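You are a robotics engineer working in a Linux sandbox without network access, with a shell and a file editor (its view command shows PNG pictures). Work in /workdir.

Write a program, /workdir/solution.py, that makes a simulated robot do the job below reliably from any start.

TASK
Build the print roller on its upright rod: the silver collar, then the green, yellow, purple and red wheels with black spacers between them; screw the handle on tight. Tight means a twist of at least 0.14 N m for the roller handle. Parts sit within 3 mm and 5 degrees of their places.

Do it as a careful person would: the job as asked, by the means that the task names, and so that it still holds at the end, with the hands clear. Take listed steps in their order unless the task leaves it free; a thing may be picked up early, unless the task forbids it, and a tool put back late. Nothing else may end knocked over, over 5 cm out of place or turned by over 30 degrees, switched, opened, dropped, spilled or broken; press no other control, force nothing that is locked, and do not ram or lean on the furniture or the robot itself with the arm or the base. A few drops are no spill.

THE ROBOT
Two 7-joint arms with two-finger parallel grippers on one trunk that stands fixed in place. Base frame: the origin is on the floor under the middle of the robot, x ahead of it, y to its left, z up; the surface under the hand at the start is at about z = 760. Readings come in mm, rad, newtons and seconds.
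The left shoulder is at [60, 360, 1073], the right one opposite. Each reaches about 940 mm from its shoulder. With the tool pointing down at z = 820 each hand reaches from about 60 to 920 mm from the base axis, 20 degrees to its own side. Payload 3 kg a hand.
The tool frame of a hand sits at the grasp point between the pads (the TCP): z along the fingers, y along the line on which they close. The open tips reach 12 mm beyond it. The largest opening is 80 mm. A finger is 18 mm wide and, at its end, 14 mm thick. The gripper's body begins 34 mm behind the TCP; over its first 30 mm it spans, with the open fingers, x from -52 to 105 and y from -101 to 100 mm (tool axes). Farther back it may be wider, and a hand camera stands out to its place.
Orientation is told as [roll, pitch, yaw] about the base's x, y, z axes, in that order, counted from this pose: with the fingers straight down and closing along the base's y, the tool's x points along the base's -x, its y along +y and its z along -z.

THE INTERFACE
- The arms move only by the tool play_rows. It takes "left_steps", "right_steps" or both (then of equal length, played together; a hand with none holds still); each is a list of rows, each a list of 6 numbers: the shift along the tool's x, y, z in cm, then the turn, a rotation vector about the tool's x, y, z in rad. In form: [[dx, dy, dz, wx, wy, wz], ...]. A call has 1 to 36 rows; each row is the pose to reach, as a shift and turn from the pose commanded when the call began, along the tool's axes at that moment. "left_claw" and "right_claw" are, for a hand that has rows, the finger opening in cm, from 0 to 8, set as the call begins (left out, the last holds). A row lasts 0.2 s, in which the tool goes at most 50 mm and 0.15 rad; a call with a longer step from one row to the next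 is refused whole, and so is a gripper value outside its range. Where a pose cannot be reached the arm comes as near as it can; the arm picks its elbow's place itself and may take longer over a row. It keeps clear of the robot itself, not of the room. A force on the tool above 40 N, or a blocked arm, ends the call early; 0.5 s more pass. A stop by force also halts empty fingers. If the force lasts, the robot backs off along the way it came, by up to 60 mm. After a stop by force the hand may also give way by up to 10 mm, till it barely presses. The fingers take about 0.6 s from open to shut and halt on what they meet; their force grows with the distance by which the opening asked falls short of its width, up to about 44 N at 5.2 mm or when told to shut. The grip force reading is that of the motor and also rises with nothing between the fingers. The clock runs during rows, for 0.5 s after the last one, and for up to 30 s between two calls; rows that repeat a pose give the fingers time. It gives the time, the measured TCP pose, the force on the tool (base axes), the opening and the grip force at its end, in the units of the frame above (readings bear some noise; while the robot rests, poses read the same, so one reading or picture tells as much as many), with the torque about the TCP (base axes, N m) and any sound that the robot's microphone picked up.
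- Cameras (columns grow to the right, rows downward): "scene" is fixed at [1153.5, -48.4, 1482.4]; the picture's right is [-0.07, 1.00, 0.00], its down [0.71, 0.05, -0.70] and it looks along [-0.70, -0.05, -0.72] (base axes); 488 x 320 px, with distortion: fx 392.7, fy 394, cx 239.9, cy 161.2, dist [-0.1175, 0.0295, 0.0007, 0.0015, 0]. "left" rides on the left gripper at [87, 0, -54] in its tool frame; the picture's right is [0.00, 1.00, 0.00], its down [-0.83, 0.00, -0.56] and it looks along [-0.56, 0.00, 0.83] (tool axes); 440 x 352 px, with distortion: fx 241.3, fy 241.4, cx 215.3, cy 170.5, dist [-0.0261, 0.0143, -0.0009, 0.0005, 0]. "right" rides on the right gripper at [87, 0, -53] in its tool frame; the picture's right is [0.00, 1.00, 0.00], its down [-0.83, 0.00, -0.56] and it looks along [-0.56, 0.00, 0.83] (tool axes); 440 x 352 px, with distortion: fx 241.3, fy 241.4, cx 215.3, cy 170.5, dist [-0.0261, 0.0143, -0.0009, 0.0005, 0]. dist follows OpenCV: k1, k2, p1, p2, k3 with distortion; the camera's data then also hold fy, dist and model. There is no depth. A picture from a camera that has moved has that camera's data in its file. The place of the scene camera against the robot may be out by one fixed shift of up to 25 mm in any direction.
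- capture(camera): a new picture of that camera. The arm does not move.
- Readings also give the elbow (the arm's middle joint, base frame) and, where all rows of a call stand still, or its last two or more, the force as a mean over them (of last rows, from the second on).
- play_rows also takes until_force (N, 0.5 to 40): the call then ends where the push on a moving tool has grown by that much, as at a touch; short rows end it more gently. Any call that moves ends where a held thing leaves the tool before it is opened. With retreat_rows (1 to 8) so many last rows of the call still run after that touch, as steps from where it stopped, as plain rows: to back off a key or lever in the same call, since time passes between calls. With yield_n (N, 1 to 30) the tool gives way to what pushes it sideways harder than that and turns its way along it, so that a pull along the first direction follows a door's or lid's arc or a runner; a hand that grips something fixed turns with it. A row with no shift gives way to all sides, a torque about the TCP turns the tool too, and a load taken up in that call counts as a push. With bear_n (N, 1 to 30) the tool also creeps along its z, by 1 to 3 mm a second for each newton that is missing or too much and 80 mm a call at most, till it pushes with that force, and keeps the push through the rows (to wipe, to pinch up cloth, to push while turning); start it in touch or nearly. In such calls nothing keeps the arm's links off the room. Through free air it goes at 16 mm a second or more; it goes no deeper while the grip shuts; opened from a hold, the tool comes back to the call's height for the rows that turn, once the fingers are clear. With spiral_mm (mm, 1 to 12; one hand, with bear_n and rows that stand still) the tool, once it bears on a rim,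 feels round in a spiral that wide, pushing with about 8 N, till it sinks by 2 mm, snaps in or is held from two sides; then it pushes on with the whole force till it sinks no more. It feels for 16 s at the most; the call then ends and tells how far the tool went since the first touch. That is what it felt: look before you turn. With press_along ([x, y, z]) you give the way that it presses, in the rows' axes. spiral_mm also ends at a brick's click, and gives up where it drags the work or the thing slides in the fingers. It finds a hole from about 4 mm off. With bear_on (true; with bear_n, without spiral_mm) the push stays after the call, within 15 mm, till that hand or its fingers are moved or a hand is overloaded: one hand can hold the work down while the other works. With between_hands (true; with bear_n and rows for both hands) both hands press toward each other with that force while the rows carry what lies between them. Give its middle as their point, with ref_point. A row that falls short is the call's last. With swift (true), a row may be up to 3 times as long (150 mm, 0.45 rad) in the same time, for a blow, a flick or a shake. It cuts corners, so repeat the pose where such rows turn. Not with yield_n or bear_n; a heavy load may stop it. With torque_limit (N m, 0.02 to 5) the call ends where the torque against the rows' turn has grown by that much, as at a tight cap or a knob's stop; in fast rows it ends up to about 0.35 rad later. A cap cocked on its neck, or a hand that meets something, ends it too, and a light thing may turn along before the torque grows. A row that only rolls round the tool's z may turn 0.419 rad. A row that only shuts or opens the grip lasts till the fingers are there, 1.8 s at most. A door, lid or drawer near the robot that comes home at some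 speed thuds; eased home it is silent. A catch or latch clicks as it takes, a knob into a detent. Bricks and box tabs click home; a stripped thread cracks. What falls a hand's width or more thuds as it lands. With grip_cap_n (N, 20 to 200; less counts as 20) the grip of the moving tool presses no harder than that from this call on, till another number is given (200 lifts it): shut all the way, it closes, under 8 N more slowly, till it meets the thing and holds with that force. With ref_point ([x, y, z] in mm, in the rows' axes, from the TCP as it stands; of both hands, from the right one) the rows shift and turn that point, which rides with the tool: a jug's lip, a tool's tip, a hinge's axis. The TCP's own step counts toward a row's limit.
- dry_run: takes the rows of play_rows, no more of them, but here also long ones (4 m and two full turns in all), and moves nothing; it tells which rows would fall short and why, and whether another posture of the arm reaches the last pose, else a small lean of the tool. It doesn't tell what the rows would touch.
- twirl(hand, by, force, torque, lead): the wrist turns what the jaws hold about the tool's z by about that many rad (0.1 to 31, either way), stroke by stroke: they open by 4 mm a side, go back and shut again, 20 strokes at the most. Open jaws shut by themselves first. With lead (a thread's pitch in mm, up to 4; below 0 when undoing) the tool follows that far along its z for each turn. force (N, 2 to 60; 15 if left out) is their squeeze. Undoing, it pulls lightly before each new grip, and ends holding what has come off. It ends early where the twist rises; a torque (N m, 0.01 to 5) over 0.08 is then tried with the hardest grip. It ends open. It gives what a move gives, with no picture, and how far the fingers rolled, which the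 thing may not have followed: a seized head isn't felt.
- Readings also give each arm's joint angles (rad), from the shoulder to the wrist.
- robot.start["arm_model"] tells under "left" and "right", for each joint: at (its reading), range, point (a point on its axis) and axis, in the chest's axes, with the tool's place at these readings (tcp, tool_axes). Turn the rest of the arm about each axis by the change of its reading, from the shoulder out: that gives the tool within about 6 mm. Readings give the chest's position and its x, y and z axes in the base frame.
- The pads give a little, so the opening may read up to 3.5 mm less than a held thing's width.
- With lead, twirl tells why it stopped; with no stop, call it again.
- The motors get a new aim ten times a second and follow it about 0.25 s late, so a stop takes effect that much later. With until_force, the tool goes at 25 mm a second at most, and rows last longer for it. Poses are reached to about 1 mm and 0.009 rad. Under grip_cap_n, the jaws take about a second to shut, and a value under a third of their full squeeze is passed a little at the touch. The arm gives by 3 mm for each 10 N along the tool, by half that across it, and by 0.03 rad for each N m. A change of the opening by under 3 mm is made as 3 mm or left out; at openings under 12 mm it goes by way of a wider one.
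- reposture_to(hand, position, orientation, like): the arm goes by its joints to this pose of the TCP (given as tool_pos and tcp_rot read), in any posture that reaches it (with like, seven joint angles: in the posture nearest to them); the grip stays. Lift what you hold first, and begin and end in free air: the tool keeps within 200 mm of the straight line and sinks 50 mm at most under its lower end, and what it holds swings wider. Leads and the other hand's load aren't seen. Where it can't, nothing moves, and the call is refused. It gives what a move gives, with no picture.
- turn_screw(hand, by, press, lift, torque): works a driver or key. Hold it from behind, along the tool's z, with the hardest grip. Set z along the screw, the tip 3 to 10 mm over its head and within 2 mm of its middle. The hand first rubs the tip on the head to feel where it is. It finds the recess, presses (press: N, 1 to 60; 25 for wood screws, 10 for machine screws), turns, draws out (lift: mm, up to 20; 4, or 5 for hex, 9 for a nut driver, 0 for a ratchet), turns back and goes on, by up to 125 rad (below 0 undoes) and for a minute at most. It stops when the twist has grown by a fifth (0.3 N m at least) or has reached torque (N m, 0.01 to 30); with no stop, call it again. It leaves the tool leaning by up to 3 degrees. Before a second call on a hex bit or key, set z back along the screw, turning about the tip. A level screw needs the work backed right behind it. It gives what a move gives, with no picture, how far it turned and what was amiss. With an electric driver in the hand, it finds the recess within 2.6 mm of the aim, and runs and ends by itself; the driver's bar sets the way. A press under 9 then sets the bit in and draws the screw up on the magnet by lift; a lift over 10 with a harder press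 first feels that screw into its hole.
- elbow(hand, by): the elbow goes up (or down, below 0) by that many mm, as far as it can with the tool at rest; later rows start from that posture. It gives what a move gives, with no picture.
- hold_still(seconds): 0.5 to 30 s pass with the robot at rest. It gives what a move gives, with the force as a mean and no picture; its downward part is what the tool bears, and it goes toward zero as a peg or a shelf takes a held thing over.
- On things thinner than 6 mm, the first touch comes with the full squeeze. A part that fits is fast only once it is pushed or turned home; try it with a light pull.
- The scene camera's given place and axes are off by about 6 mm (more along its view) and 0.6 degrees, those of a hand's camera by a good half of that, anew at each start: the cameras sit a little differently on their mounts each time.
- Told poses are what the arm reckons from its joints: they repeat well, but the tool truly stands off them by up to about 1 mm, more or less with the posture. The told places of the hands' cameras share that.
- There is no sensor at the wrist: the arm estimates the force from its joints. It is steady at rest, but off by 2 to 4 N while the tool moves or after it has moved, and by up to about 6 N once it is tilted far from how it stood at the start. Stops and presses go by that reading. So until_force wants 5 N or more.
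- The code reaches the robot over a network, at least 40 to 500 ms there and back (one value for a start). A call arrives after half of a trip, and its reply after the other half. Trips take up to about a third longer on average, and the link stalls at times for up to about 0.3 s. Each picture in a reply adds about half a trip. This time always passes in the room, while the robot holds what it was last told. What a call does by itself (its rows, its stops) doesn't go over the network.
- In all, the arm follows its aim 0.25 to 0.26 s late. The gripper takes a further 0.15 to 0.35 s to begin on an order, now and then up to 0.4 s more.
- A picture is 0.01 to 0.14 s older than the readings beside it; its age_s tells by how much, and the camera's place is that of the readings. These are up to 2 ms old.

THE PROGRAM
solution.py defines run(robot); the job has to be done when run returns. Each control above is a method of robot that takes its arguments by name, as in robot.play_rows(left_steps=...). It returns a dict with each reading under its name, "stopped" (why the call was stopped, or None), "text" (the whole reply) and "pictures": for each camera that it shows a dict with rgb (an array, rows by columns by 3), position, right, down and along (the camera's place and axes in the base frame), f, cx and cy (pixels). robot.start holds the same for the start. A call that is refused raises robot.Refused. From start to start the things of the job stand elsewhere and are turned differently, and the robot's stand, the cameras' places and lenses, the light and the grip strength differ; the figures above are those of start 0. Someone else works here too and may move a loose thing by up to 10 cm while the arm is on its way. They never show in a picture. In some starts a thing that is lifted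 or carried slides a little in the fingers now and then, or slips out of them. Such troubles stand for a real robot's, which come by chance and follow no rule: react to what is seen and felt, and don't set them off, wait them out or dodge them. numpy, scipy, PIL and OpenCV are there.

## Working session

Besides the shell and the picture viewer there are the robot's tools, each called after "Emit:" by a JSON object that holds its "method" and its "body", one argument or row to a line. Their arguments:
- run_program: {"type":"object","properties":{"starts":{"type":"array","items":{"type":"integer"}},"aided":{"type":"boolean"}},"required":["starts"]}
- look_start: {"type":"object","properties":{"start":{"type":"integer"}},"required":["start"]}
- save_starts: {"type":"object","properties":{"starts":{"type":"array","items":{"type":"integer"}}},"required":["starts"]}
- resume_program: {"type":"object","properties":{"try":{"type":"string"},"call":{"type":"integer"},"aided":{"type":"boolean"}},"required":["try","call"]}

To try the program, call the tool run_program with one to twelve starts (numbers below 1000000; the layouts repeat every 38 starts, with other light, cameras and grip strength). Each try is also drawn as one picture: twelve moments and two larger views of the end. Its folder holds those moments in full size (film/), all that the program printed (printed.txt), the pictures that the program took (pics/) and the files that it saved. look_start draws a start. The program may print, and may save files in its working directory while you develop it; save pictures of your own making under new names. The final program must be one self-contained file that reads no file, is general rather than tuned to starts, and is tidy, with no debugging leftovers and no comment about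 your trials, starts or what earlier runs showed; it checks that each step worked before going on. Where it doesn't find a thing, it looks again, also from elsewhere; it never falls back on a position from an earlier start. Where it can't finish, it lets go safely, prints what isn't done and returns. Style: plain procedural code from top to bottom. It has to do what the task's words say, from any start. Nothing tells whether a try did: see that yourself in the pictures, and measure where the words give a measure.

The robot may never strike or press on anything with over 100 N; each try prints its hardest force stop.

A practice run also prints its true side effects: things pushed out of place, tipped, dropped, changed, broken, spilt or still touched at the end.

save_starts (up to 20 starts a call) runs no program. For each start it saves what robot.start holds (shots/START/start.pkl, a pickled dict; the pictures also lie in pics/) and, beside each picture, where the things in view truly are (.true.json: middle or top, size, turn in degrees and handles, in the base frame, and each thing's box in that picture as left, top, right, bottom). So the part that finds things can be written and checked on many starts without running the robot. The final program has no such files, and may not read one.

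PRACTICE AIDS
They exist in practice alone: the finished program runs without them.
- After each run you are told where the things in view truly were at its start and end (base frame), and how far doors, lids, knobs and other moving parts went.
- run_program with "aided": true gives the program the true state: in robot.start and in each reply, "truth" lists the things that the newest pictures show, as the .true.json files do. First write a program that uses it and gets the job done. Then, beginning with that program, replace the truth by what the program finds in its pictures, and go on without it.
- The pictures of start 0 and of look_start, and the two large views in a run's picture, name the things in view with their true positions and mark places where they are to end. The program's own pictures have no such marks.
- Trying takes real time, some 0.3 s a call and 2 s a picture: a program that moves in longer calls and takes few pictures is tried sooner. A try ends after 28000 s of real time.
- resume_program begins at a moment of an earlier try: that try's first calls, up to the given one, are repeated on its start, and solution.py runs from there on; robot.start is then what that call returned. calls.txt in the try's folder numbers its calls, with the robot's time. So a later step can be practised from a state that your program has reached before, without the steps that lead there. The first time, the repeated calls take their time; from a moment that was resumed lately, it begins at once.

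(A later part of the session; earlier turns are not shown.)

```bash
cd /workdir; cat src/30_vision.py src/35_find.py
```

```text
# ---------------------------------------------------------------- seeing

def project(view, points):
    local = np.float32((points - view["eye"]) @ view["lens"])
    return local[..., :2] / np.maximum(local[..., 2:], 1.0)


def sample(image, pixels):
    """The image's values at pixel places; 0 outside it."""
    flat = pixels.reshape(-1, pixels.shape[-2], 2).astype(np.float32)
    return cv2.remap(image, flat, None, cv2.INTER_LINEAR).reshape(pixels.shape[:-1] + image.shape[2:])


def cover(view, points):
    """Mark what lies behind a convex body as hidden."""
    hull = cv2.convexHull(np.clip(project(view, points), -3000, 3000).astype(np.int32))
    cv2.fillConvexPoly(view["open"], hull, 0.0)


def view_of(hand, picture):
    """A picture without lens distortion, with its colour slopes at two scales."""
    lens = np.array([[picture["f"], 0, picture["cx"]], [0, picture["fy"], picture["cy"]], [0, 0, 1]])
    rgb = np.asarray(picture["rgb"], np.float32) / 255
    maps = cv2.initUndistortRectifyMap(lens, np.array(picture["dist"]), None, lens, rgb.shape[1::-1], cv2.CV_32FC1)
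    rgb = np.clip(cv2.remap(rgb, *maps, cv2.INTER_CUBIC, borderMode=cv2.BORDER_REPLICATE), 0, 1)
    level = cv2.GaussianBlur(rgb, (0, 0), 4) + 0.12
    channels = np.float32([[1, 0, 0, 2.5], [0, 1, 0, -2.5], [0, 0, 1, 0]])
    slopes = [[cv2.Scharr(cv2.GaussianBlur(rgb, (0, 0), blur), -1, *order, scale=(blur + 0.8) / 32) / level @ channels
               for order in ((1, 0), (0, 1))] for blur in (1.8, 0.7)]
    return {"rgb": rgb, "slopes": slopes, "open": np.ones(rgb.shape[:2], np.float32),
            "eye": picture["position"] + state[hand]["axes"] @ state[hand].get("mount", np.zeros(3)),
            "lens": (lens @ [picture["right"], picture["down"], picture["along"]]).T}


def edge_score(view, points, tangents, weights, fine):
    """How well the picture's edges follow each of many outlines, from 0 to 1."""
    pixels = project(view, points)
    du, dv = np.moveaxis(project(view, points + 0.2 * tangents) - pixels, -1, 0)[..., None]
    right, down = (sample(slope, pixels) for slope in view["slopes"][fine])
    across, lengthwise = (np.sqrt(np.einsum("...c,...c", slope, slope))
                          for slope in (down * du - right * dv, right * du + down * dv))
    strength = np.maximum(across - lengthwise, 0) / (np.hypot(du, dv)[..., 0] + 1e-6)
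    seen = weights * sample(view["open"], pixels)
    return (seen * strength / (strength + 0.08)).sum(-1) / np.maximum(seen.sum(-1), 0.6 * weights.sum(-1) + 1e-9)


def search(score, spread, rounds=1, doubt=0.01):
    """The small change that scores best, by rounds of a narrowing random search, and its score."""
    results = []
    for _ in range(rounds):
        best, shape = np.zeros(len(spread)), np.eye(len(spread))
        for stage in range(10):
            tries = best + RANDOM.standard_normal((120 if stage else 300, len(spread))) @ shape.T
            tries[0] = best
            values = score(tries * spread, stage > 2) - doubt * (tries ** 2).sum(1)
            order = np.argsort(-values)
            best, near = tries[order[0]], tries[order[:12]] - tries[order[0]]
            shape = np.linalg.cholesky(0.5 * near.T @ near / 12 + 0.15 * shape @ shape.T)
        results.append((best * spread, values[order[0]]))
    return max(results, key=lambda found: found[1])


def straight_edges(corners, count=12):
    """Points and directions along lines given by their ends."""
    starts, ends = np.array(corners, float).transpose(1, 0, 2)
    points = starts + np.linspace(0.1, 0.9, count)[:, None, None] * (ends - starts)
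    return points.reshape(-1, 3), np.tile(unit(ends - starts), (count, 1))


def outline(shape, centres, axes, eye):
    """The edges of a turned part in many poses: points, directions and whether the eye sees them."""
    height = ((eye - centres) * axes).sum(1, keepdims=True)
    toward = eye - centres - height * axes + 1e-6
    away = np.linalg.norm(toward, axis=1, keepdims=True)
    pieces, least_count = [], 40 * (np.hypot(away, height).mean() < 125)
    for radius, bore, low, high in shape:
        for ring in filter(None, (radius, bore)):
            turn = np.linspace(0, 2 * np.pi, max(least_count, int(9 * np.sqrt(ring))), endpoint=False)
            pieces += [(ring, turn, end, 0.0) for end in (low, high)]
        graze = np.arccos(radius / np.maximum(away, radius))
        line = np.linspace(low, high, int((high - low) / 3) + 2)[1:-1]
        pieces += [(radius, side * graze, line, 1.0) for side in (-1, 1)]
    ring, turn, z, straight = np.concatenate([np.broadcast_arrays(*piece, away)[:4] for piece in pieces], axis=2,
                                             dtype=np.float32)
    x, y = ring * np.cos(turn), ring * np.sin(turn)
    dx, dy, dz = np.float32(away) - x, -y, np.float32(height) - z + 1e-6
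    closest, seen = -(x * dx + y * dy) / (dx * dx + dy * dy + 1e-9), np.ones(x.shape, bool)
    for radius, bore, low, high in shape:
        ends = [np.clip((end - z) / dz, 0, 1) for end in (low + 0.3, high - 0.3)]
        nearest = np.clip(closest, np.minimum(*ends), np.maximum(*ends))
        least, first, last = ((x + t * dx) ** 2 + (y + t * dy) ** 2 for t in (nearest, *ends))
        seen &= (ends[0] == ends[1]) | (least > (radius - 0.1) ** 2) | (np.maximum(first, last) < (bore + 0.1) ** 2)
    frame = np.stack([toward / away, np.cross(axes, toward / away), axes], axis=1)
    tangents = np.stack([-np.sin(turn) * (1 - straight), np.cos(turn) * (1 - straight), straight], axis=2)
    return centres[:, None] + np.stack([x, y, z], axis=2) @ frame, tangents @ frame, seen


def square_to(axis):
    """Two directions at right angles to an axis; the first is level."""
    level = unit(np.cross(axis, UP) + [1e-6, 0, 0])
    return np.array([level, np.cross(axis, level)])


def fit(views, shape, centre, axis, shift, rise=0.0, tilt=(0.0, 0.0), colour=None, rounds=1):
    """The pose near the given one in which a turned part best fits the pictures: centre, axis and score."""
    sight = unit(views[0]["eye"] - centre)
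    ways = np.vstack([np.eye(3)[:2], sight / max(sight[2], 0.4)])

    def poses(changes):
        return centre + changes[:, :3] @ ways, unit(axis + changes[:, 3:] @ square_to(axis))

    def score(changes, fine):
        centres, axes = poses(changes)
        total = 0.0
        for view in views:
            points, tangents, seen = outline(shape, centres, axes, view["eye"])
            total += edge_score(view, points, tangents, seen, fine)
            if colour:
                inside = project(view, 0.92 * points + 0.08 * centres[:, None])
                total -= 0.5 * (sample(view["open"], inside) * (1 - sample(view["masks"][colour], inside))).mean(1)
        return total / len(views)

    change, value = search(score, np.r_[shift, shift, rise, tilt], rounds)
    centres, axes = poses(change[None])
    return centres[0], axes[0], value


def calibrate(hand, picture):
    """Find how the camera sits on its mount from the edges of the finger pads."""
    view = view_of(hand, picture)
    corners = PAD_CORNERS + [0, state[hand]["gap"] / 2, 0]
    sides = corners[[[0, 1], [0, 2], [2, 3], [3, 4]]]
    points, tangents = (v @ state[hand]["axes"].T for v in straight_edges(np.vstack([sides, sides * [1, -1, 1]])))

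    def score(changes, fine):
        moved = pose_of(hand)[:3] + points - (changes @ state[hand]["axes"].T)[:, None]
        return edge_score(view, moved, tangents, np.ones(moved.shape[:2]), fine)

    change, value = search(score, np.full(3, 4.0), 4, 0.004)
    if value > 0.65:
        state[hand]["mount"] = change
    return value


def colour_masks(rgb):
    hue, saturation, value = cv2.split(cv2.cvtColor(cv2.GaussianBlur(rgb, (0, 0), 0.7), cv2.COLOR_RGB2HSV))

    def tinted(middle, width, least, most=1.0):
        return (np.abs((hue - middle + 180) % 360 - 180) < width) & (saturation > least) & (saturation <= most)

    masks = {"green": tinted(140, 25, 0.45), "yellow": tinted(46, 15, 0.7), "purple": tinted(262, 28, 0.4),
             "red": tinted(0, 14, 0.55), "mat": tinted(196, 24, 0.55), "wood": tinted(32, 18, 0.24, 0.76),
             "collar": (saturation < 0.25) & (value > 0.16),
             "paper": (saturation < 0.25) & (value > 0.55 * np.median(value)),
             "spacer": (value < 0.45) & (saturation * value < 0.09) & (value < 0.7 * np.median(value))}
    return {kind: mask.astype(np.float32) for kind, mask in masks.items()}


def look(hand):
    """Take a picture with a hand's camera; what its fingers hide is marked."""
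    picture = state["robot"].capture(camera=hand)["pictures"][hand]
    if "mount" not in state[hand] and state[hand]["gap"] > 75:
        calibrate(hand, picture)
    view = view_of(hand, picture)
    view["masks"] = colour_masks(view["rgb"])
    for finger in np.split(finger_points(state[hand]["gap"], state[hand]["gap"]), 2):
        cover(view, pose_of(hand)[:3] + finger @ state[hand]["axes"].T)
    if state.get("board"):
        mark_handle_wood(view)
    return view


def mark_handle_wood(view):
    """The handle's wood is a little redder than the board's."""
    rgb, wood = cv2.GaussianBlur(view["rgb"], (0, 0), 1.2) + 0.01, view["masks"]["wood"]
    redness, points = np.log(rgb[..., 0] / rgb[..., 1]), grid(state["board"][0], BOARD_HALF, 4)
    on_board = from_above(view, redness, points, BOARD)[from_above(view, wood * view["open"], points, BOARD) > 0.9]
    plain = np.median(on_board) if len(on_board) > 300 else 0.1
    for name, least in (("redder", 0.0), ("handle", 0.6)):
        view["masks"][name] = np.float32(wood * np.clip((redness - plain) / 0.06, least, 1))


def roller_shape(built):
    """The holder, the rod and what is on it, with heights counted from the rod's top."""
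    sections = [(HOLDER_RADIUS, BOARD, HOLDER_TOP), (13, HOLDER_TOP, FLANGE_TOP - 5), (17, FLANGE_TOP - 5, FLANGE_TOP)]
    for kind in built:
        sections.append((SHAPE[kind][0][0], sections[-1][2], sections[-1][2] + SIZE[kind][1]))
    sections.append((4, sections[-1][2], max(ROD_TOP, sections[-1][2] + 1)))
    return [(radius, 0, low - ROD_TOP, high - ROD_TOP) for radius, low, high in sections]


def without_roller(view):
    view = {**view, "open": view["open"].copy()}
    for radius, _, low, high in roller_shape(state["built"]):
        ring = state["rod"] + circle(radius + 1.5)
        cover(view, np.vstack([ring + low * UP, ring + high * UP]))
    return view


def grid(centre, half, cell=CELL):
    """Level points in rows along x and columns along y."""
    return np.moveaxis(np.mgrid[-half[0]:half[0]:cell, -half[1]:half[1]:cell], 0, -1) + centre[:2]


def from_above(view, image, points, height):
    return sample(image, project(view, np.dstack([points, np.full(points.shape[:2], height)])))


def bare_mat(views, points, height):
    """Where any picture shows the mat, and where any shows the place at all."""
    seen = np.array([from_above(view, view["open"], points, height) > 0.99 for view in views])
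    mat = np.array([from_above(view, view["masks"]["mat"], points, height) > 0.5 for view in views])
    return (seen & mat).any(0), seen.any(0)


def table_top(mat):
    """The outline of the mat, filled."""
    mat = cv2.morphologyEx(mat.astype(np.uint8), cv2.MORPH_OPEN, np.ones((4, 4)))
    return cv2.fillConvexPoly(np.zeros_like(mat), cv2.convexHull(cv2.findNonZero(mat)), 1) if mat.any() else mat


def find_board(views):
    """The middle of the work board and its turn, or None."""
    points = grid(np.array([650.0, 0.0]), (450, 600), 3)
    mat, seen = bare_mat(views, points, BOARD)
    solid = cv2.morphologyEx(table_top(mat) * (seen & ~mat), cv2.MORPH_OPEN,
                             cv2.getStructuringElement(cv2.MORPH_ELLIPSE, (27, 27)))
    for contour in cv2.findContours(solid, cv2.RETR_EXTERNAL, cv2.CHAIN_APPROX_SIMPLE)[0]:
        middle, size, turn = cv2.minAreaRect(points[contour[:, 0, 1], contour[:, 0, 0]].astype(np.float32))
        if np.abs(np.sort(size) - 2 * BOARD_HALF).max() < 40:
            return fit_board(views, np.array(middle), wrap(2 * np.radians(turn + 90 * (size[0] > size[1]))) / 2, 8.0)
    return None


def fit_board(views, middle, turn, shift):
    corners = np.array([[1, 1, 0], [1, -1, 0], [-1, -1, 0], [-1, 1, 0]]) * np.r_[BOARD_HALF, 0]
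    points, tangents = straight_edges(corners[[[0, 1], [1, 2], [2, 3], [3, 0]]], 40)

    def score(changes, fine):
        turned = Rotation.from_rotvec((turn + changes[:, 2:]) * UP).as_matrix().transpose(0, 2, 1)
        moved = points @ turned + np.c_[middle + changes[:, :2], np.full(len(changes), BOARD)][:, None]
        return sum(edge_score(view, moved, tangents @ turned, np.ones(moved.shape[:2]), fine) for view in views)

    change, _ = search(score, np.array([shift, shift, shift / 400]))
    return middle + change[:2], turn + change[2]


def find_rod(views):
    """The rod's top, from the outline of the holder and the rod near one of the board's long edges."""
    middle, turn = state["board"]
    fits = [fit(views, roller_shape([]), np.r_[middle, ROD_TOP] + side * ROD_OFFSET * heading(turn), UP, 4.0, rounds=2)
            for side in (1, -1)]
    top, _, score = max(fits, key=lambda found: found[2])
    return top if score > 0.3 else None


def measure_rod(view, shift):
    """Place the rod by its tip in a picture from above it. Tells whether the tip was seen."""
    tip, _, score = fit([view], ROD_TIP, state["rod"], UP, shift, colour="collar", rounds=3)
    if score > 0.4:
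        state["rod"] = tip
    return score > 0.4


def beyond_board(points):
    """How far points lie outside the board's edges, along its short and its long side, and these two directions."""
    middle, turn = state["board"]
    ways = np.array([heading(turn), heading(turn + np.pi / 2)])
    local = (points[..., :2] - middle) @ ways[:, :2].T
    return np.abs(local) - BOARD_HALF, np.sign(local)[..., None] * ways


def at_rest(kind, place):
    """Centre and axis of a disc at a place: flat on the board, flat on the table or leaning on the board's edge."""
    radius, _, _, half = SHAPE[kind][0]
    outside, ways = beyond_board(place)
    tilts = np.linspace(np.arcsin((BOARD - TABLE) / (1.0 * radius)), np.arcsin((BOARD - TABLE) / (2 * radius)), 20)
    offsets = ((BOARD - TABLE) / np.sin(tilts) - radius) * np.cos(tilts) + half * np.sin(tilts)
    if not 0 < outside.max() < offsets[-1]:
        return np.r_[place[:2], (BOARD if outside.max() <= 0 else TABLE) + half], UP
    tilt = np.interp(outside.max(), offsets, tilts)
    return (np.r_[place[:2], TABLE + radius * np.sin(tilt) + half * np.cos(tilt)],
            UP * np.cos(tilt) + ways[outside.argmax()] * np.sin(tilt))


def judged(view, kind, centre, axis, edges):
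    """A fitted part, scored by its edges and by how much of it has its colour."""
    core = [(0.7 * radius, 0, 0.85 * low, 0.85 * high) for radius, _, low, high in SHAPE[kind]]
    pixels = project(view, outline(core, centre[None], axis[None], view["eye"])[0])
    seen = sample(view["open"], pixels)
    colour = (sample(view["masks"][kind], pixels) * seen).sum() / max(seen.sum(), 1)
    return {"kind": kind, "centre": centre, "axis": axis, "score": edges * min(1.0, colour / 0.85) ** 2,
            "seen": seen.mean(), "range": np.linalg.norm(view["eye"] - centre)}


def raised(view, point, height):
    """The point on the same line of sight that lies so high over the board or the table."""
    height += BOARD if beyond_board(point)[0].max() < 0 else TABLE
    return point + (view["eye"] - point) * (height - point[2]) / (view["eye"][2] - point[2])


def fit_on_rim(view, kind, centre):
    """Fit a disc that stands on its rim."""
    centre = raised(view, centre, SHAPE[kind][0][0])
    fits = [fit([view], SHAPE[kind], centre, heading(yaw), 3.0, 0.0, (0.35, 0.0)) for yaw in np.arange(4) * np.pi / 4]
    return judged(view, kind, *max(fits, key=lambda found: found[2]))


def fit_handle(view, centre, axis):
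    """Fit the handle near a place: standing, or lying either way along a direction."""
    shape, height = SHAPE["handle"], np.interp(beyond_board(centre)[0].max(), [0, 25], [BOARD + 14, TABLE + 15])
    fits = [fit([view], shape, raised(view, centre, SIZE["handle"][1] / 2), UP, 6.0, colour="handle", rounds=3)]
    if axis[2] < 0.9:
        fits += [fit([view], shape, np.r_[centre[:2], height], unit(way * axis * [1, 1, 0] - 0.06 * UP), 4.0, 2.0,
                     (0.08, 0.04), "handle", rounds=2) for way in (1, -1)]
    return max((judged(view, "handle", *found) for found in fits), key=lambda part: part["score"])


def fit_disc(view, kind, centre):
    """Fit a disc near a place: flat, leaning on the board's edge or standing on its rim."""
    centre = fit([view], SHAPE[kind], *at_rest(kind, centre), 3.0)[0]
    outside, ways = beyond_board(centre)
    poses = [at_rest(kind, centre + by * ways[outside.argmax()]) for by in (-3, 0, 3)]
    fits = [fit([view], SHAPE[kind], np.r_[centre[:2], height], np.array(axis), 1.5, 0.7, [0.06 * (axis[2] < 1)] * 2)
            for height, *axis in {(place[2], *axis) for place, axis in poses}]
    part = judged(view, kind, *max(fits, key=lambda found: found[2]))
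    if part["score"] < 0.55:
        standing = fit_on_rim(view, kind, part["centre"])
        if standing["score"] > max(0.52, part["score"] + 0.1):
            return standing
    return part


def peaks(response, least, apart, most=5):
    response = response.copy()
    for _ in range(most):
        place = np.unravel_index(response.argmax(), response.shape)
        if response[place] < least:
            return
        yield place
        cv2.circle(response, (int(place[1]), int(place[0])), int(apart / CELL), 0.0, -1)


def mean_over(image, kernel):
    return cv2.filter2D(image, -1, kernel.astype(np.float32) / kernel.sum())


def area_seen(view):
    """The part of the work area that a picture shows, and where in it the table is."""
    shown = from_above(view, view["open"], state["area"], BOARD) > 0
    left, top, width, height = cv2.boundingRect(shown * state["on_table"])
    window = np.s_[top:top + height + 1, left:left + width + 1]
    return state["area"][window], state["on_table"][window]


def offsets_within(distance):
    return grid(np.zeros(2), [CELL * (distance // CELL + 0.5)] * 2) + CELL / 2


def disc(radius):
    return np.uint8(np.linalg.norm(offsets_within(radius), axis=2) <= radius)


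def on_area(image, points):
    """The values at level points of a map of the work area."""
    return sample(image, (points - state["area"][0, 0])[..., ::-1] / CELL)


def disc_guesses(view, kind, points, on_table):
    radius, length = SHAPE[kind][0][0], SIZE[kind][1]
    distance = np.linalg.norm(offsets_within(radius + 10), axis=2)
    mask = from_above(view, view["masks"][kind] * view["open"], points, BOARD + length / 2)
    inside = mean_over(mask, (distance > 5) & (distance < radius - 2))
    around = mean_over(mask, (distance > radius + 4) & (distance < radius + 10))
    response = (inside - 0.6 * around) * (inside > 0.55) * on_table
    return [(np.r_[points[place], BOARD], UP) for place in peaks(response, 0.42, radius)]


def handle_guesses(view, points, on_table):
    """Places and directions of bars of redder wood."""
    mask = from_above(view, view["masks"]["redder"] * view["open"], points, BOARD + 12)
    angles, responses = np.linspace(0, np.pi, 18, endpoint=False), []
    for angle in angles:
        u, v = (offsets_within(52) @ heading(angle + turn)[:2] for turn in (0, np.pi / 2))
        halves = [mean_over(mask, (np.abs(u - side) < 17) & (np.abs(v) < 10)) for side in (-17, 17)]
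        sides = mean_over(mask, (np.abs(u) < 30) & (np.abs(np.abs(v) - 19) < 4))
        ends = mean_over(mask, (np.abs(np.abs(u) - 45) < 6) & (np.abs(v) < 10))
        responses.append(np.minimum(*halves) - 0.6 * sides - 0.4 * ends)
    responses = np.array(responses) * on_table
    return [(np.r_[points[place], BOARD + 12], heading(angles[responses[:, place[0], place[1]].argmax()]))
            for place in peaks(responses.max(0), 0.3, 45, 3)]


def spine(part):
    """Points along a part's axis that its radius sweeps."""
    return part["centre"] + np.outer(np.linspace(-28, 28, 9) if part["kind"] == "handle" else 0, part["axis"])


def distance_to(part, points):
    """How far points lie from a part's side, seen from above."""
    return np.linalg.norm(points[:, None, :2] - spine(part)[:, :2], axis=2).min(1) - SIZE[part["kind"]][0]


def clearly_seen(part):
    return part["score"] > (0.28 if part["kind"] == "handle" else 0.52)


def note_parts(view):
    """Bring the list of loose parts up to date with a picture."""
    view = without_roller(view)
    area, wanted = area_seen(view), ORDER[len(state["built"]):]
    guesses = [(kind, *guess) for kind in SIZE if kind in wanted
               for guess in (handle_guesses(view, *area) if kind == "handle" else disc_guesses(view, kind, *area))]
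    for part in state["parts"]:
        now = judged(view, part["kind"], part["centre"], part["axis"], 1.0)
        if now["seen"] > 0.6:
            part["score"] *= 0.85 if now["score"] > 0.4 and now["range"] > 220 else 0.2
            if part["kind"] == "handle" or now["range"] < 220:
                guesses.append((part["kind"], part["centre"], part["axis"]))
    found = [fit_handle(view, centre, axis) if kind == "handle" else fit_disc(view, kind, centre)
             for kind, centre, axis in guesses]
    found = [part for part in found if part["seen"] > 0.5]
    parts = []
    for part in sorted(state["parts"] + found, key=lambda part: -part["score"]):
        missing = wanted.count(part["kind"]) > [other["kind"] for other in parts].count(part["kind"])
        apart = all(distance_to(other, spine(part)).min() > 0.5 * SIZE[part["kind"]][0] for other in parts)
        if apart and part["score"] > (0.2 if missing else 0.58):
            parts.append(part)
            if clearly_seen(part):
                near = distance_to(part, state["area"].reshape(-1, 2)) < 18
                state["clutter"][near.reshape(state["on_table"].shape)] = 0
    state["parts"] = parts


def standing_things(view, off_board):
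    """Where on the table a picture shows something other than the mat or a plain sheet of paper."""
    seen, mat, white = (from_above(view, mask, state["area"], TABLE)
                        for mask in (view["open"], view["masks"]["mat"], view["masks"]["paper"]))
    covered = np.uint8(off_board & (seen > 0.99) & (mat < 0.5))
    solid = cv2.morphologyEx(covered * (white < 0.5), cv2.MORPH_OPEN, disc(6))
    sheet = cv2.morphologyEx(covered * (1 - cv2.dilate(solid, disc(24))), cv2.MORPH_OPEN, np.ones((15, 15)))
    things = cv2.morphologyEx(covered * (1 - cv2.dilate(sheet, disc(3))), cv2.MORPH_OPEN, np.ones((2, 2)))
    return np.dstack([seen > 0.99, cv2.dilate(things, disc(3))]).astype(np.float32)


def note_table(views):
    """Note where the table is around the board, and how high the other things on it may stand."""
    points = state["area"] = grid(state["board"][0] + [50, 0], (240, 540))
    table = table_top(bare_mat(views, points, TABLE)[0])
    state["on_table"] = cv2.dilate(table, disc(10))
    off_board = (cv2.erode(table, disc(10)) > 0) & (beyond_board(points)[0].max(2) > 15)
    shown = [(view["eye"], standing_things(without_roller(view), off_board)) for view in views]
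    state["clutter"] = np.zeros((*table.shape, len(CLUTTER_TOPS)), np.float32)
    for height in np.arange(TABLE + 5, CLUTTER_TOPS[-1], 5):
        seen, filled = sum(on_area(image, eye[:2] + (points - eye[:2]) * (eye[2] - TABLE) / (eye[2] - height))
                           for eye, image in shown).transpose(2, 0, 1)
        state["clutter"][off_board & (seen > 0.5) & (filled > seen - 0.5), np.sum(CLUTTER_TOPS <= height)] = 1


def well_on_table(point):
    """Whether there is table all round a point."""
    return on_area(state["on_table"], (point + circle(60))[None, :, :2]).all()
```

```bash
cd /workdir; cat dev/shim.py dev/data.py dev/push.py dev/expdrag.py; cat /tmp/t1.py; ls runs | tail -20
```

```text
# ---- development only
import pickle as _pk, time as _tm, sys as _sys, traceback as _tb
_F=None
def _p(*a):
    global _F
    _F=_F or open('dbg.txt','w'); print(*a,file=_F,flush=True)
def _where():
    f=_sys._getframe(2); n=[]
    while f:
        c=f.f_code.co_name
        if c[0] not in '_<' and c not in('play','move','look','run','f','w','travel') and f.f_globals is globals(): n.append(c)
        f=f.f_back
    return '<'.join(n[:3])
_r=lambda v,k=1:np.round(np.asarray(v,float),k).tolist()
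class _Log:
    def __init__(s,robot):
        s.r=robot; s.Refused=robot.Refused; s.start=robot.start; s.log=[]; s.truth=robot.start.get('truth') or []; s.last=robot.start; s.n=0
    def _read(s,r): return {k:v for k,v in r.items() if k not in('pictures','truth','arm_model','text')}
    def __getattr__(s,name):
        def f(**kw):
            s.n+=1; tag=_where()
            r=getattr(s.r,name)(**kw)
            if name=='capture':
                s.truth=r.get('truth') or []
                c=kw['camera']; s.log.append(dict(tag=tag,n=s.n,cam=c,pic=dict(r['pictures'][c]),truth=r.get('truth'),read=s._read(s.last),
                    state=_pk.dumps({k:v for k,v in state.items() if k not in('robot','area','on_table','reply','clutter')})))
                _p(' #%d pic%d'%(s.n,len(s.log)-1),c,tag)
            elif name!='dry_run':
                s.last=r
                h=kw.get('hand') or ('left' if 'left_steps' in kw else 'right')
                extra=[l[:150] for l in r['text'].split('\n') if l.split(':')[0] not in r or l.startswith(('fingers','strokes','sound','heard'))]
                extra=[l for l in extra if not l.startswith('stopped')]
                _p('  #%d t%.0f'%(s.n,r['clock']),h[0],tag,r[h+'_tool_pos'],_r(r[h+'_tcp_rot'],2),'F',r[h+'_ft_force'],'Tz',r[h+'_wrist_torque'][2],r[OTHER[h]+'_wrist_torque'][2],'gap',r[h+'_finger_gap'],('STOP '+r['stopped'][:130]) if r['stopped'] else '',extra or '')
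            return r
        return f
def _true(kind,p):
    T=[t for t in state['robot'].truth if t['name']=={'collar':'collar','spacer':'spacer ring','handle':'roller handle','rod':'roller rod'}.get(kind,'print wheel')]
    if not T: return 'no truth'
    t=min(T,key=lambda t:np.linalg.norm(np.array(t['centre'])-p)); return 'err %s tilt %s'%(_r(p-t['centre']),t['tilt'])
def _wrap(name,after):
    g=globals()[name]
    def w(*a,**k):
        r=g(*a,**k); after(r,*a,**k); return r
    globals()[name]=w
_wrap('move',lambda r,h,*g,**k:r=='fell short' and _p('SHORT',h,_r(g[-1],2),_r(pose_of(h),2)))
_wrap('calibrate',lambda r,h,p:_p('CAL',h,_r(r,2),_r(state[h].get('mount',0))))
_wrap('measure_rod',lambda r,*a:_p('ROD',r,_r(state['rod']),_true('rod',state['rod']-[0,0,102])))
_wrap('note_parts',lambda r,v:_p('PARTS',' '.join('%s%.2f(%.0f,%.0f)'%(p['kind'][0],p['score'],*p['centre'][:2]) for p in state['parts'])))
_wrap('choose_plan',lambda g,*a:_p('GRIP' if 'moved' not in g else 'DRAG to %s'%_r(g['moved']['centre']),g['part']['kind'],g['hand'],_r(g['pose'],2),'clear %.1f score %.2f'%(g['clear'],g['part']['score']),_r(g['part']['axis'],2),_true(g['part']['kind'],g['part']['centre'])))
_wrap('measure_held',lambda r,h,held,v:_p('HELD',held['kind'],r,_r(held['offset']),'pitch %.0f'%np.degrees(upright_pitch(held['axis'])),'tilt %.0f'%np.degrees(np.arccos((state[h]['axes']@held['axis'])[2])),_true(held['kind'],pose_of(h)[:3]+state[h]['axes']@held['offset'])))
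_wrap('tops_the_stack',lambda r,h,k:_p('TOP',k,r is not None and (_r(r),_true(k,r))))
_wrap('plan_rest',lambda r,*a:_p('REST',_r(r,2)))
_wrap('handle_middle',lambda r,h:_p('HANDLE',_r(r),_true('handle',r),[(t['name'],t['yaw'],t['foot_top_z']) for t in state['robot'].truth if t['name'] in('roller handle','roller rod')]))
_wrap('stroke_handle',lambda r,*a:_p('STROKE',_r(r,2),_r(a[-1],2)))
_wrap('twist_between',lambda r,*a:_p('TWIST',_r(r,2)))
_wrap('turn_till_tight',lambda r,*a:_p('TURNED',r))
def _trace(name):
    g=globals()[name]
    def w(*a,**k):
        try: return g(*a,**k)
        except Exception:
            _p('EXC',_tb.format_exc()[-900:]); raise
    globals()[name]=w
for _n in ('survey','clear_the_way','add','screw_handle','let_go'): _trace(_n)
_run=run
def run(robot):
    robot=_Log(robot); t0=_tm.time()
    try: _run(robot)
    finally:
        _pk.dump(robot.log,open('log.pkl','wb')); print('real %.0f s, cpu %.0f s, %d pictures'%(_tm.time()-t0,_tm.process_time(),len(robot.log)))
import pickle,glob,re,numpy as np,sys
sys.path.insert(0,'/workdir'); sys.path.insert(0,'/workdir/dev')
from show import sheet
def logs(*pre):
    out={}
    for p in pre:
        for d in sorted(glob.glob(f'/workdir/runs/{p}_start*'),key=lambda d:int(d.split('start')[-1])):
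            try: out[int(d.split('start')[-1])]=pickle.load(open(d+'/log.pkl','rb'))
            except FileNotFoundError: pass
    return out
def parts_of(truth):
    out=[]; W=sorted([t for t in truth if t['name']=='print wheel'],key=lambda t:t['centre'][1])
    for t in truth:
        k={'collar':'collar','spacer ring':'spacer','roller handle':'handle','print wheel':'wheel'}.get(t['name'])
        if k: out.append((k,np.array(t['centre']),t['tilt']))
    return out
def rod_of(L):
    return next(np.array(t['centre']) for l in L for t in l['truth'] or [] if t['name']=='roller rod')
def layout(L):
    P=[]
    for l in L:
        if l['tag'] in('high','low'):
            for p in parts_of(l['truth']):
                if all(q[0]!=p[0] or np.linalg.norm(q[1]-p[1])>12 for q in P): P.append(p)
    W=sorted([p for p in P if p[0]=='wheel'],key=lambda p:p[1][1])
    return [p for p in P if p[0]!='wheel']+[(k,*p[1:]) for k,p in zip(['green','purple','red','yellow'],W)]
def load_code(*files):
    import types
    m=types.ModuleType('S'); exec(compile(''.join(open('/workdir/'+f).read() for f in files),'S','exec'),m.__dict__); return m
def setup(S,l):
    S.take_readings(l['read'])
def calib(S,L):
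    S.state.clear(); out=[]
    for l in L:
        if l['tag']=='high': setup(S,l); out.append(S.calibrate(l['cam'],l['pic']))
    return out
SRC=['src/10_head.py','src/20_motion.py','src/30_vision.py','src/35_find.py','src/40_plan.py','src/50_main.py']
class Fake:
    def capture(s,camera): return {'pictures':{camera:s.pic}}
def see(S,l):
    setup(S,l); f=Fake(); f.pic=l['pic']; S.state['robot']=f; return S.look(l['cam'])
def draw(S,v,parts,k=2):
    import cv2
    im=cv2.resize((v['rgb']*255*(0.6+0.4*v['open'][...,None])).astype(np.uint8),None,fx=k,fy=k,interpolation=cv2.INTER_CUBIC)
    for p in parts:
        P,t,w=S.outline(p.get('shape') or S.SHAPE[p['kind']],p['centre'][None],p['axis'][None],v['eye'])
        for u in (S.project(v,P[w])+0.5)*k: cv2.circle(im,(int(u[0]),int(u[1])),0 if k<3 else 1,(255,0,255),-1)
        u=S.project(v,p['centre'])*k; cv2.putText(im,'%s %.2f'%(p['kind'][:2],p['score']),(int(u[0])+10,int(u[1])),0,0.45,(255,255,255),1)
    return im
def start(S,L):
    S.state.clear(); S.state.update(built=[],parts=[],failed=[])
    V=[see(S,l) for l in L if l['tag']=='high']
    S.state['board']=S.find_board(V); S.state['rod']=S.find_rod(V); S.note_table(V); return V
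def crop(S,v,f,half=48,out=190):
    import cv2
    u=S.project(v,f['centre']); r=half*241/np.linalg.norm(v['eye']-f['centre']); k=out/2/r
    M=np.float32([[k,0,out/2-k*u[0]],[0,k,out/2-k*u[1]]])
    im=(np.clip(cv2.warpAffine(v['rgb']*(0.6+0.4*v['open'][...,None]),M,(out,out),flags=cv2.INTER_CUBIC),0,1)*255).astype(np.uint8)
    P,t,w=S.outline(f.get('shape') or S.SHAPE[f['kind']],f['centre'][None],f['axis'][None],v['eye'])
    for q in (S.project(v,P[w])-u)*k+out/2: cv2.circle(im,(int(round(q[0])),int(round(q[1]))),0,(255,0,255),-1); 
    return im
def replay_survey(S,L):
    it=iter(L); st=pickle.loads(L[0]['state']); S.state.clear(); S.state.update(arms=st['arms'],chest=st['chest'],built=[],parts=[],failed=[])
    old=S.look_from; S.look_from=lambda *a:see(S,next(it))
    try: S.survey()
    finally: S.look_from=old
def d(g): return 'NONE' if not g else '%s%.0f/y%.0f/c%.0f%s'%(g['hand'][0],np.degrees(g['pose'][4]),np.degrees(g['pose'][3]),g['clear'],' drag %s'%(g['moved']['centre']-g['part']['centre'])[:2].round() if 'moved' in g else '')
def why(S,room,h,pose,f):
    axes=S.tool_axes(*pose[3:]); B=S.arm_balls(h,pose); out=[]
    for n,P,sk in(('f',f,12),('b',S.BODY,1.5)):
        for (be,ab,g,su),L in zip(S.distances(room,pose[:3]+P@axes.T),room[1]):
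            v=np.maximum(be,ab*(sk if g else 1))
            if su: out.append((round(float(v.min())),n,int(L[0]),P[v.argmin()].astype(int).tolist()))
    for (be,ab,g,su),L in zip(S.distances(room,B),room[1]):
        v=np.hypot(be,np.maximum(ab,0))-B[:,3]-3; out.append((round(float(v.min())),'a',int(L[0]),int(v.argmin())))
    return min(out,key=lambda o:o[0])
def restore(S,L,i):
    """state as at picture i (clutter maps from the survey)"""
    if S.state.get('_L') is not L:
        replay_survey(S,L); keep={k:S.state[k] for k in('area','on_table','clutter')}
    else: keep={k:S.state[k] for k in('area','on_table','clutter')}
    S.state.clear(); S.state.update(pickle.loads(L[i]['state'])); S.state.update(keep,_L=L)
    return see(S,L[i])

PUSH_PITCHES = np.radians([45, 30, 20, 10, 0, -10, -20])
def push_poses(part, way, level):
    side, poses = np.cross(UP, way), []
    behind = np.r_[part["centre"][:2], level] - (SIZE[part["kind"]][0] + 3) * way
    for quarter in range(4):
        for pitch in PUSH_PITCHES:
            yaw = np.arctan2(way[1], way[0]) + quarter * np.pi / 2
            for opening, finger in [(0, finger_points(0, 0))] + [(80, one) for one in np.split(finger_points(80, 80), 2)]:
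                points = finger @ tool_axes(yaw, pitch).T
                height = points[:, 2] - points[:, 2].min()
                tip = points[height < 6] @ side
                touch = way * (points[height < 28] @ way).max() + side * (tip.max() + tip.min()) / 2 + UP * points[:, 2].min()
                poses += [(np.r_[behind + aside * side - touch, yaw, pitch], opening, quarter, aside) for aside in (0, 4, -4, 8, -8)]
    return poses

def run(robot):
    import re,json
    state.clear()
    state.update(robot=robot, arms=robot.start["arm_model"], chest=robot.start["chest position"], built=[], parts=[], failed=[])
    take_readings(robot.start)
    R=np.random.default_rng(int(abs(sum(robot.start['left_tool_pos']))*10))
    F=open('exp.txt','w')
    def out(*a): print(*a,file=F,flush=True)
    survey()
    middle,turn=state['board']
    best=None
    for hand in SIDE:
        room=room_around(middle+[-118,0],None,[])
        for y in np.arange(-220,221,10):
            spot=np.r_[middle+[-118,y],BOARD+5]
            if SIDE[hand]*(spot[1]-state['rod'][1])>120 and SIDE[hand]*spot[1]>0:
                f=free_radius(room,spot[None])
                if best is None or f>best[0]: best=(f,hand,spot)
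    _,hand,spot=best
    out('spot',best)
    def truth(near):
        T=[t for t in robot.capture(camera=hand)['truth'] if t['name']=='spacer ring']
        t=min(T,key=lambda t:np.linalg.norm(np.array(t['centre'])[:2]-near[:2]))
        return np.array(t['centre']),t['tilt']
    sp=min([p for p in state['parts'] if p['kind']=='spacer'],key=lambda p:np.linalg.norm(p['centre']-spot))
    h,held=take('spacer',sp['centre'])
    if h!=hand:
        hand=h; room=room_around(middle+[-118,0],None,[]); C=[np.r_[middle+[-118,y],BOARD+5] for y in np.arange(-220,221,10)]
        C=[c for c in C if SIDE[hand]*(c[1]-state['rod'][1])>100]; spot=max(C,key=lambda c:free_radius(room,c[None]))
    height=TRAVEL+45
    for k in range(16):
        pitch=float(np.clip(upright_pitch(held['axis']),0,0.7)); yaw=outward_yaw(hand,spot); yaw=yaw+wrap(np.pi+turn-yaw)
        at=spot-[R.uniform(4,10),0,0]
        pose=np.r_[at-tool_axes(yaw,pitch)@held['offset'],yaw,pitch]
        travel(hand,shifted(pose,8*UP),height); height=850
        slide(hand,-12*UP,step=6,until_force=6); set_jaws(hand,50); slide(hand,45*UP)
        c,tilt=truth(at)
        part={'kind':'spacer','centre':c,'axis':UP*np.cos(np.radians(tilt))-heading(turn)*np.sin(np.radians(tilt)),'score':0.8}
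        if tilt<60:
            for _ in range(20):
                cfg=dict(way=int(R.choice([0,0,25,-25,25,-25,180,155,-155,90,-90,65,-65,115,-115])),pitch=int(R.choice([12,12,30])),out=int(R.choice([14,14,60])),side=int(R.choice([-1,1])),force=int(R.choice([8,5])),low=int(R.choice([0,0,8])))
                pose=press_pose(part,turn+np.radians(cfg['way']),np.radians(cfg['pitch']))
                if abs(abs(cfg['way'])-90)<30: cfg['low']=0
                down=np.r_[-np.cos(np.radians(tilt))*heading(turn)[:2],-np.sin(np.radians(tilt))]
                pose=reachable_yaw(hand,shifted(pose,cfg['low']*down))
                if pose is not None: break
            a=np.radians(cfg['out']); L=50 if cfg['out']<30 else 28
            shift=L*(-np.sin(a)*heading(turn)+cfg['side']*np.cos(a)*heading(turn+np.pi/2))
            shift[2]=765-c[2]
            res='none'; n=0
            if not travel(hand,shifted(pose,15*UP),860,claw=0) and settle(hand,shifted(pose,15*UP),1.2):
                st=slide(hand,-24*UP,step=5,until_force=6); res='notouch'
                if st and 'limit at' in st: res='TOUCHSPIKE'+re.search(r'limit at (\d+)',st).group(1)
                elif st:
                    count=int(np.linalg.norm(shift)/15)+1; res='ok'
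                    for n in range(count):
                        st=slide(hand,shift*[1,1,0]/count,step=3,bear_n=cfg['force'],press_along=(-state[hand]['axes'][2]).tolist())
                        if st: res='SPIKE'+(re.search(r'limit at (\d+)',st).group(1) if 'limit at' in st else st[:80]); break
                        if pose_of(hand)[2]<pose[2]+shift[2]-5: res='slipped'; break
            slide(hand,(850-pose_of(hand)[2])*UP,claw=50)
            c2,t2=truth(c+shift)
            out(json.dumps(dict(cfg,tilt=tilt,res=res,n=n,went=(c2-c).round().tolist(),goal=shift.round().tolist(),tilt2=t2)))
            c,tilt=c2,t2
        state['parts']=[p for p in state['parts'] if not(p['kind']=='spacer' and np.linalg.norm(p['centre']-spot)<70)]
        centre,axis=at_rest('spacer',c)
        part={'kind':'spacer','centre':centre,'axis':axis,'score':0.8}; state['parts'].append(part); state['failed']=[]
        held=None
        if tilt<60 or tilt>120:
            room=room_around(centre,part,[]); P=[p for p in grip_poses(part) if pad_contact(part,p)>3.5 and abs(p[4]-LEAN)<0.01]
            for m,hh,pose in ranked(P,lambda p:-3*abs(wrap(p[3]-np.pi))):
                if hh==hand and clearance(room,hand,pose,finger_points(28,48))>2:
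                    if not travel(hand,shifted(pose,25*UP),850,claw=48): held=pinch(hand,pose,part,48)
                    break
        if not held:
            slide(hand,40*UP); out('vision'); h,held=take('spacer',c)
            if h!=hand: out('other hand'); break
            height=TRAVEL
    set_down(hand,held)
import sys,time; sys.path.insert(0,'/workdir/dev')
from data import *
S=load_code(*SRC[:-1],'src/50_main.py','dev/push.py')
for run,st,late in(('030',47,0),('029',52,0),('029',60,0),('030',95,1)):
    L=pickle.load(open(f'/workdir/runs/{run}_start{st}/log.pkl','rb'))
    i=31 if late else next(i for i,l in enumerate(L) if 'survey' not in l['tag'])
    restore(S,L,i); rod=S.state['rod']
    for p in S.state['parts']:
        if p['kind']=='spacer' and p['axis'][2]<0.99 and p['centre'][0]>rod[0]:
            room=S.room_around(p['centre'],p,S.state['built'])
            print(st,'rod',rod.round(),'part',p['centre'].round(),'grip',d(S.plan_grip(p,room)))
            for sgn in(1,-1):
                way=S.heading(S.state['board'][1]+sgn*np.pi/2); out=[]
                for pose,op,q,aside in S.push_poses(p,way,S.TABLE+2):
                    for h in S.SIDE:
                        P=S.reachable_yaw(h,pose)
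                        if P is None: continue
                        f=S.finger_points(op,op); c=min(S.clearance(room,h,P,f),S.clearance(room,h,S.shifted(P,45*S.UP),f)); D=0
                        while D<90 and c>2:
                            Q=S.shifted(P,(D+10)*way); c2=S.clearance(room,h,Q,f)
                            if c2<=2 or S.spare_reach(h,Q)<8: break
                            D+=10; c=min(c,c2)
                        if D>=20: out.append((D,round(c,1),h[0],q,op,round(np.degrees(P[4])),aside))
                out.sort(key=lambda o:(-o[0],abs(o[-1]))); print('  way',sgn,len(out),[tuple(map(lambda v:v if isinstance(v,str) else float(v),o)) for o in out[:7]])
030_start85
030_start88
030_start93
030_start95
030_start99
031_start42
032_start42
033_start42
034_start101
034_start17
034_start2
034_start25
034_start40
034_start44
034_start55
034_start6
034_start63
034_start78
034_start82
034_start93
```

```bash
cd /workdir; python3 - <<'E'
import glob,json
rows=[]
for f in sorted(glob.glob('runs/034_*/exp.txt')):
    for l in open(f):
        if l.startswith('{'):
            r=json.loads(l); r['run']=f.split('start')[1].split('/')[0]; rows.append(r)
rows.sort(key=lambda r:(abs(r['way']),r['pitch'],r['out']))
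for r in rows:
    if r['tilt']>5: print(r['run'],r['way'],r['pitch'],r['out'],r['side'],r['force'],r['low'],'t',round(r['tilt']),r['res'][:12],r['n'],[int(v) for v in r['went']],[int(v) for v in r['goal']],round(r['tilt2']))
E
```

```text
101 0 12 14 1 8 0 t 22 SPIKE40 1 [-5, 14, -5] [-13, 48, -5] 0
101 0 12 14 1 8 0 t 28 ok 3 [-12, 41, -6] [-13, 48, -6] 0
101 0 12 14 1 8 0 t 22 ok 3 [-14, 43, -5] [-13, 48, -5] 0
44 0 12 14 1 8 0 t 30 SPIKE40 0 [-1, 5, -1] [-12, 48, -6] 26
78 0 12 14 1 5 8 t 24 slipped 2 [1, 9, 0] [-12, 49, -5] 25
78 0 12 14 1 8 0 t 26 SPIKE40 1 [-2, 20, -1] [-12, 49, -6] 22
78 0 12 14 1 5 0 t 27 ok 3 [-9, 31, -6] [-12, 49, -6] 0
101 0 30 14 1 8 0 t 24 slipped 3 [2, 16, 0] [-13, 48, -5] 26
101 0 30 14 -1 8 0 t 23 slipped 3 [-6, -11, -5] [-12, -49, -5] 0
101 0 30 14 -1 8 0 t 23 slipped 3 [-5, -7, -5] [-12, -49, -5] 0
78 0 30 14 1 8 0 t 22 ok 3 [-14, 47, -5] [-12, 49, -5] 0
101 0 30 60 1 5 0 t 21 slipped 1 [-2, 9, -4] [-24, 14, -4] 0
40 0 30 60 1 5 0 t 26 slipped 1 [-1, 0, 0] [-24, 14, -5] 24
101 25 12 14 -1 5 0 t 21 SPIKE40 1 [-2, -8, -4] [-12, -49, -4] 0
101 25 12 14 1 5 0 t 22 slipped 3 [-3, -1, -5] [-13, 48, -5] 0
2 25 12 14 -1 8 0 t 30 SPIKE40 1 [-1, -12, -1] [-12, -49, -6] 25
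25 25 12 14 -1 8 0 t 28 slipped 3 [-5, -20, -2] [-12, -49, -6] 21
40 -25 12 14 -1 5 0 t 23 slipped 3 [-9, -18, 4] [-12, -49, -5] 90
55 -25 12 14 -1 8 0 t 31 SPIKE40 0 [1, 8, 0] [-12, -49, -6] 32
78 25 12 14 -1 5 0 t 28 ok 3 [-10, -34, -6] [-12, -48, -6] 0
78 -25 12 14 1 5 8 t 23 slipped 2 [1, 2, 0] [-12, 49, -5] 24
101 25 12 60 1 8 0 t 29 ok 1 [-15, 7, 3] [-24, 14, -6] 90
101 25 12 60 1 8 0 t 22 ok 1 [13, -99, 4] [-24, 14, -5] 0
63 25 12 60 1 8 0 t 29 ok 1 [-7, 28, 3] [-24, 14, -6] 90
82 -25 12 60 1 5 8 t 31 slipped 1 [-2, -4, -1] [-24, 14, -6] 26
82 25 12 60 -1 8 0 t 32 slipped 1 [-13, -7, 3] [-24, -14, -6] 90
2 25 30 14 1 5 0 t 24 slipped 3 [-4, 17, 4] [-12, 48, -5] 90
78 -25 30 14 1 5 0 t 22 ok 3 [-11, 44, -5] [-12, 49, -5] 0
93 -25 30 14 -1 8 0 t 25 slipped 2 [-6, -15, 4] [-12, -49, -5] 90
101 -25 30 60 -1 5 0 t 27 ok 1 [-6, 0, -5] [-24, -14, -5] 0
25 65 12 14 -1 5 0 t 31 slipped 2 [-3, -3, -1] [-12, -49, -6] 24
40 65 12 14 1 5 0 t 27 ok 3 [-10, 11, -5] [-12, 48, -5] 0
55 -65 12 14 -1 8 0 t 32 slipped 2 [-4, -9, -1] [-12, -49, -6] 24
78 65 12 14 1 5 0 t 31 slipped 3 [-4, 7, -1] [-12, 49, -6] 23
44 -65 12 60 1 5 0 t 23 ok 1 [-14, 9, 4] [-24, 14, -5] 90
101 -65 30 14 1 8 0 t 22 slipped 2 [-3, -6, -5] [-13, 48, -5] 0
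2 -65 30 14 1 5 0 t 28 slipped 3 [-9, 9, -6] [-12, 48, -6] 0
78 -65 30 14 1 8 0 t 23 slipped 2 [-7, -5, -5] [-12, 49, -5] 0
44 -65 30 60 -1 8 0 t 30 ok 1 [-15, -8, 3] [-24, -14, -6] 90
101 -90 12 14 -1 5 0 t 22 ok 3 [-11, -38, -5] [-12, -49, -5] 0
78 -90 12 14 -1 5 0 t 30 ok 3 [-11, -39, -6] [-12, -48, -6] 0
93 -90 12 14 1 5 0 t 29 slipped 3 [-8, 16, 3] [-12, 48, -6] 90
78 -90 12 60 -1 5 0 t 31 ok 1 [-5, -1, -1] [-24, -14, -6] 24
78 -90 12 60 -1 5 0 t 26 ok 1 [-6, -1, -1] [-24, -14, -5] 20
78 -90 12 60 1 5 0 t 29 ok 1 [-11, 16, 3] [-24, 14, -6] 90
6 -90 30 14 -1 5 0 t 27 ok 3 [-8, -37, -6] [-12, -48, -6] 0
17 90 30 60 1 5 0 t 30 ok 1 [-6, -2, -1] [-24, 14, -6] 22
25 -115 12 14 1 5 0 t 22 slipped 3 [-11, 17, 4] [-12, 48, -5] 90
55 -115 12 14 1 8 0 t 26 slipped 2 [-14, 13, 4] [-12, 48, -5] 90
78 -115 12 60 -1 8 0 t 22 ok 1 [-10, -9, -5] [-24, -14, -5] 0
93 -115 12 60 1 5 0 t 25 ok 1 [-1, 0, 0] [-24, 14, -5] 25
25 -115 30 14 -1 5 0 t 29 SPIKE40 1 [-6, -22, -6] [-12, -49, -6] 0
25 -115 30 14 -1 5 0 t 25 slipped 2 [-2, -12, -5] [-12, -49, -5] 0
55 -115 30 60 -1 5 0 t 29 ok 1 [-9, -5, -6] [-24, -14, -6] 0
25 155 12 14 1 5 0 t 25 ok 3 [-12, 33, -5] [-12, 48, -5] 0
6 -155 12 14 1 5 8 t 27 slipped 2 [-9, 4, -5] [-12, 49, -5] 0
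2 155 12 60 -1 5 0 t 26 ok 1 [-13, -5, -5] [-24, -14, -5] 0
101 155 30 14 -1 5 0 t 29 slipped 3 [-10, -4, -6] [-12, -49, -6] 0
25 155 30 14 1 5 8 t 21 ok 3 [-6, 29, -5] [-12, 48, -5] 0
25 -155 30 60 -1 5 0 t 21 ok 1 [-5, -4, -5] [-24, -14, -5] 0
25 155 30 60 -1 5 8 t 22 slipped 1 [-3, -1, -5] [-24, -14, -5] 0
40 180 12 14 1 5 0 t 32 ok 3 [-13, 27, -6] [-12, 48, -6] 0
78 180 12 14 -1 8 0 t 24 ok 3 [-13, -32, -5] [-12, -48, -5] 0
78 180 12 14 -1 8 0 t 25 ok 3 [-15, -27, -5] [-12, -48, -5] 0
93 180 12 14 -1 5 8 t 31 ok 3 [-14, -6, -6] [-12, -49, -6] 0
101 180 30 14 1 8 0 t 23 ok 3 [-14, 44, -5] [-13, 48, -5] 0
17 180 30 14 1 5 0 t 24 ok 3 [51, -196, 4] [-12, 48, -5] 0
```

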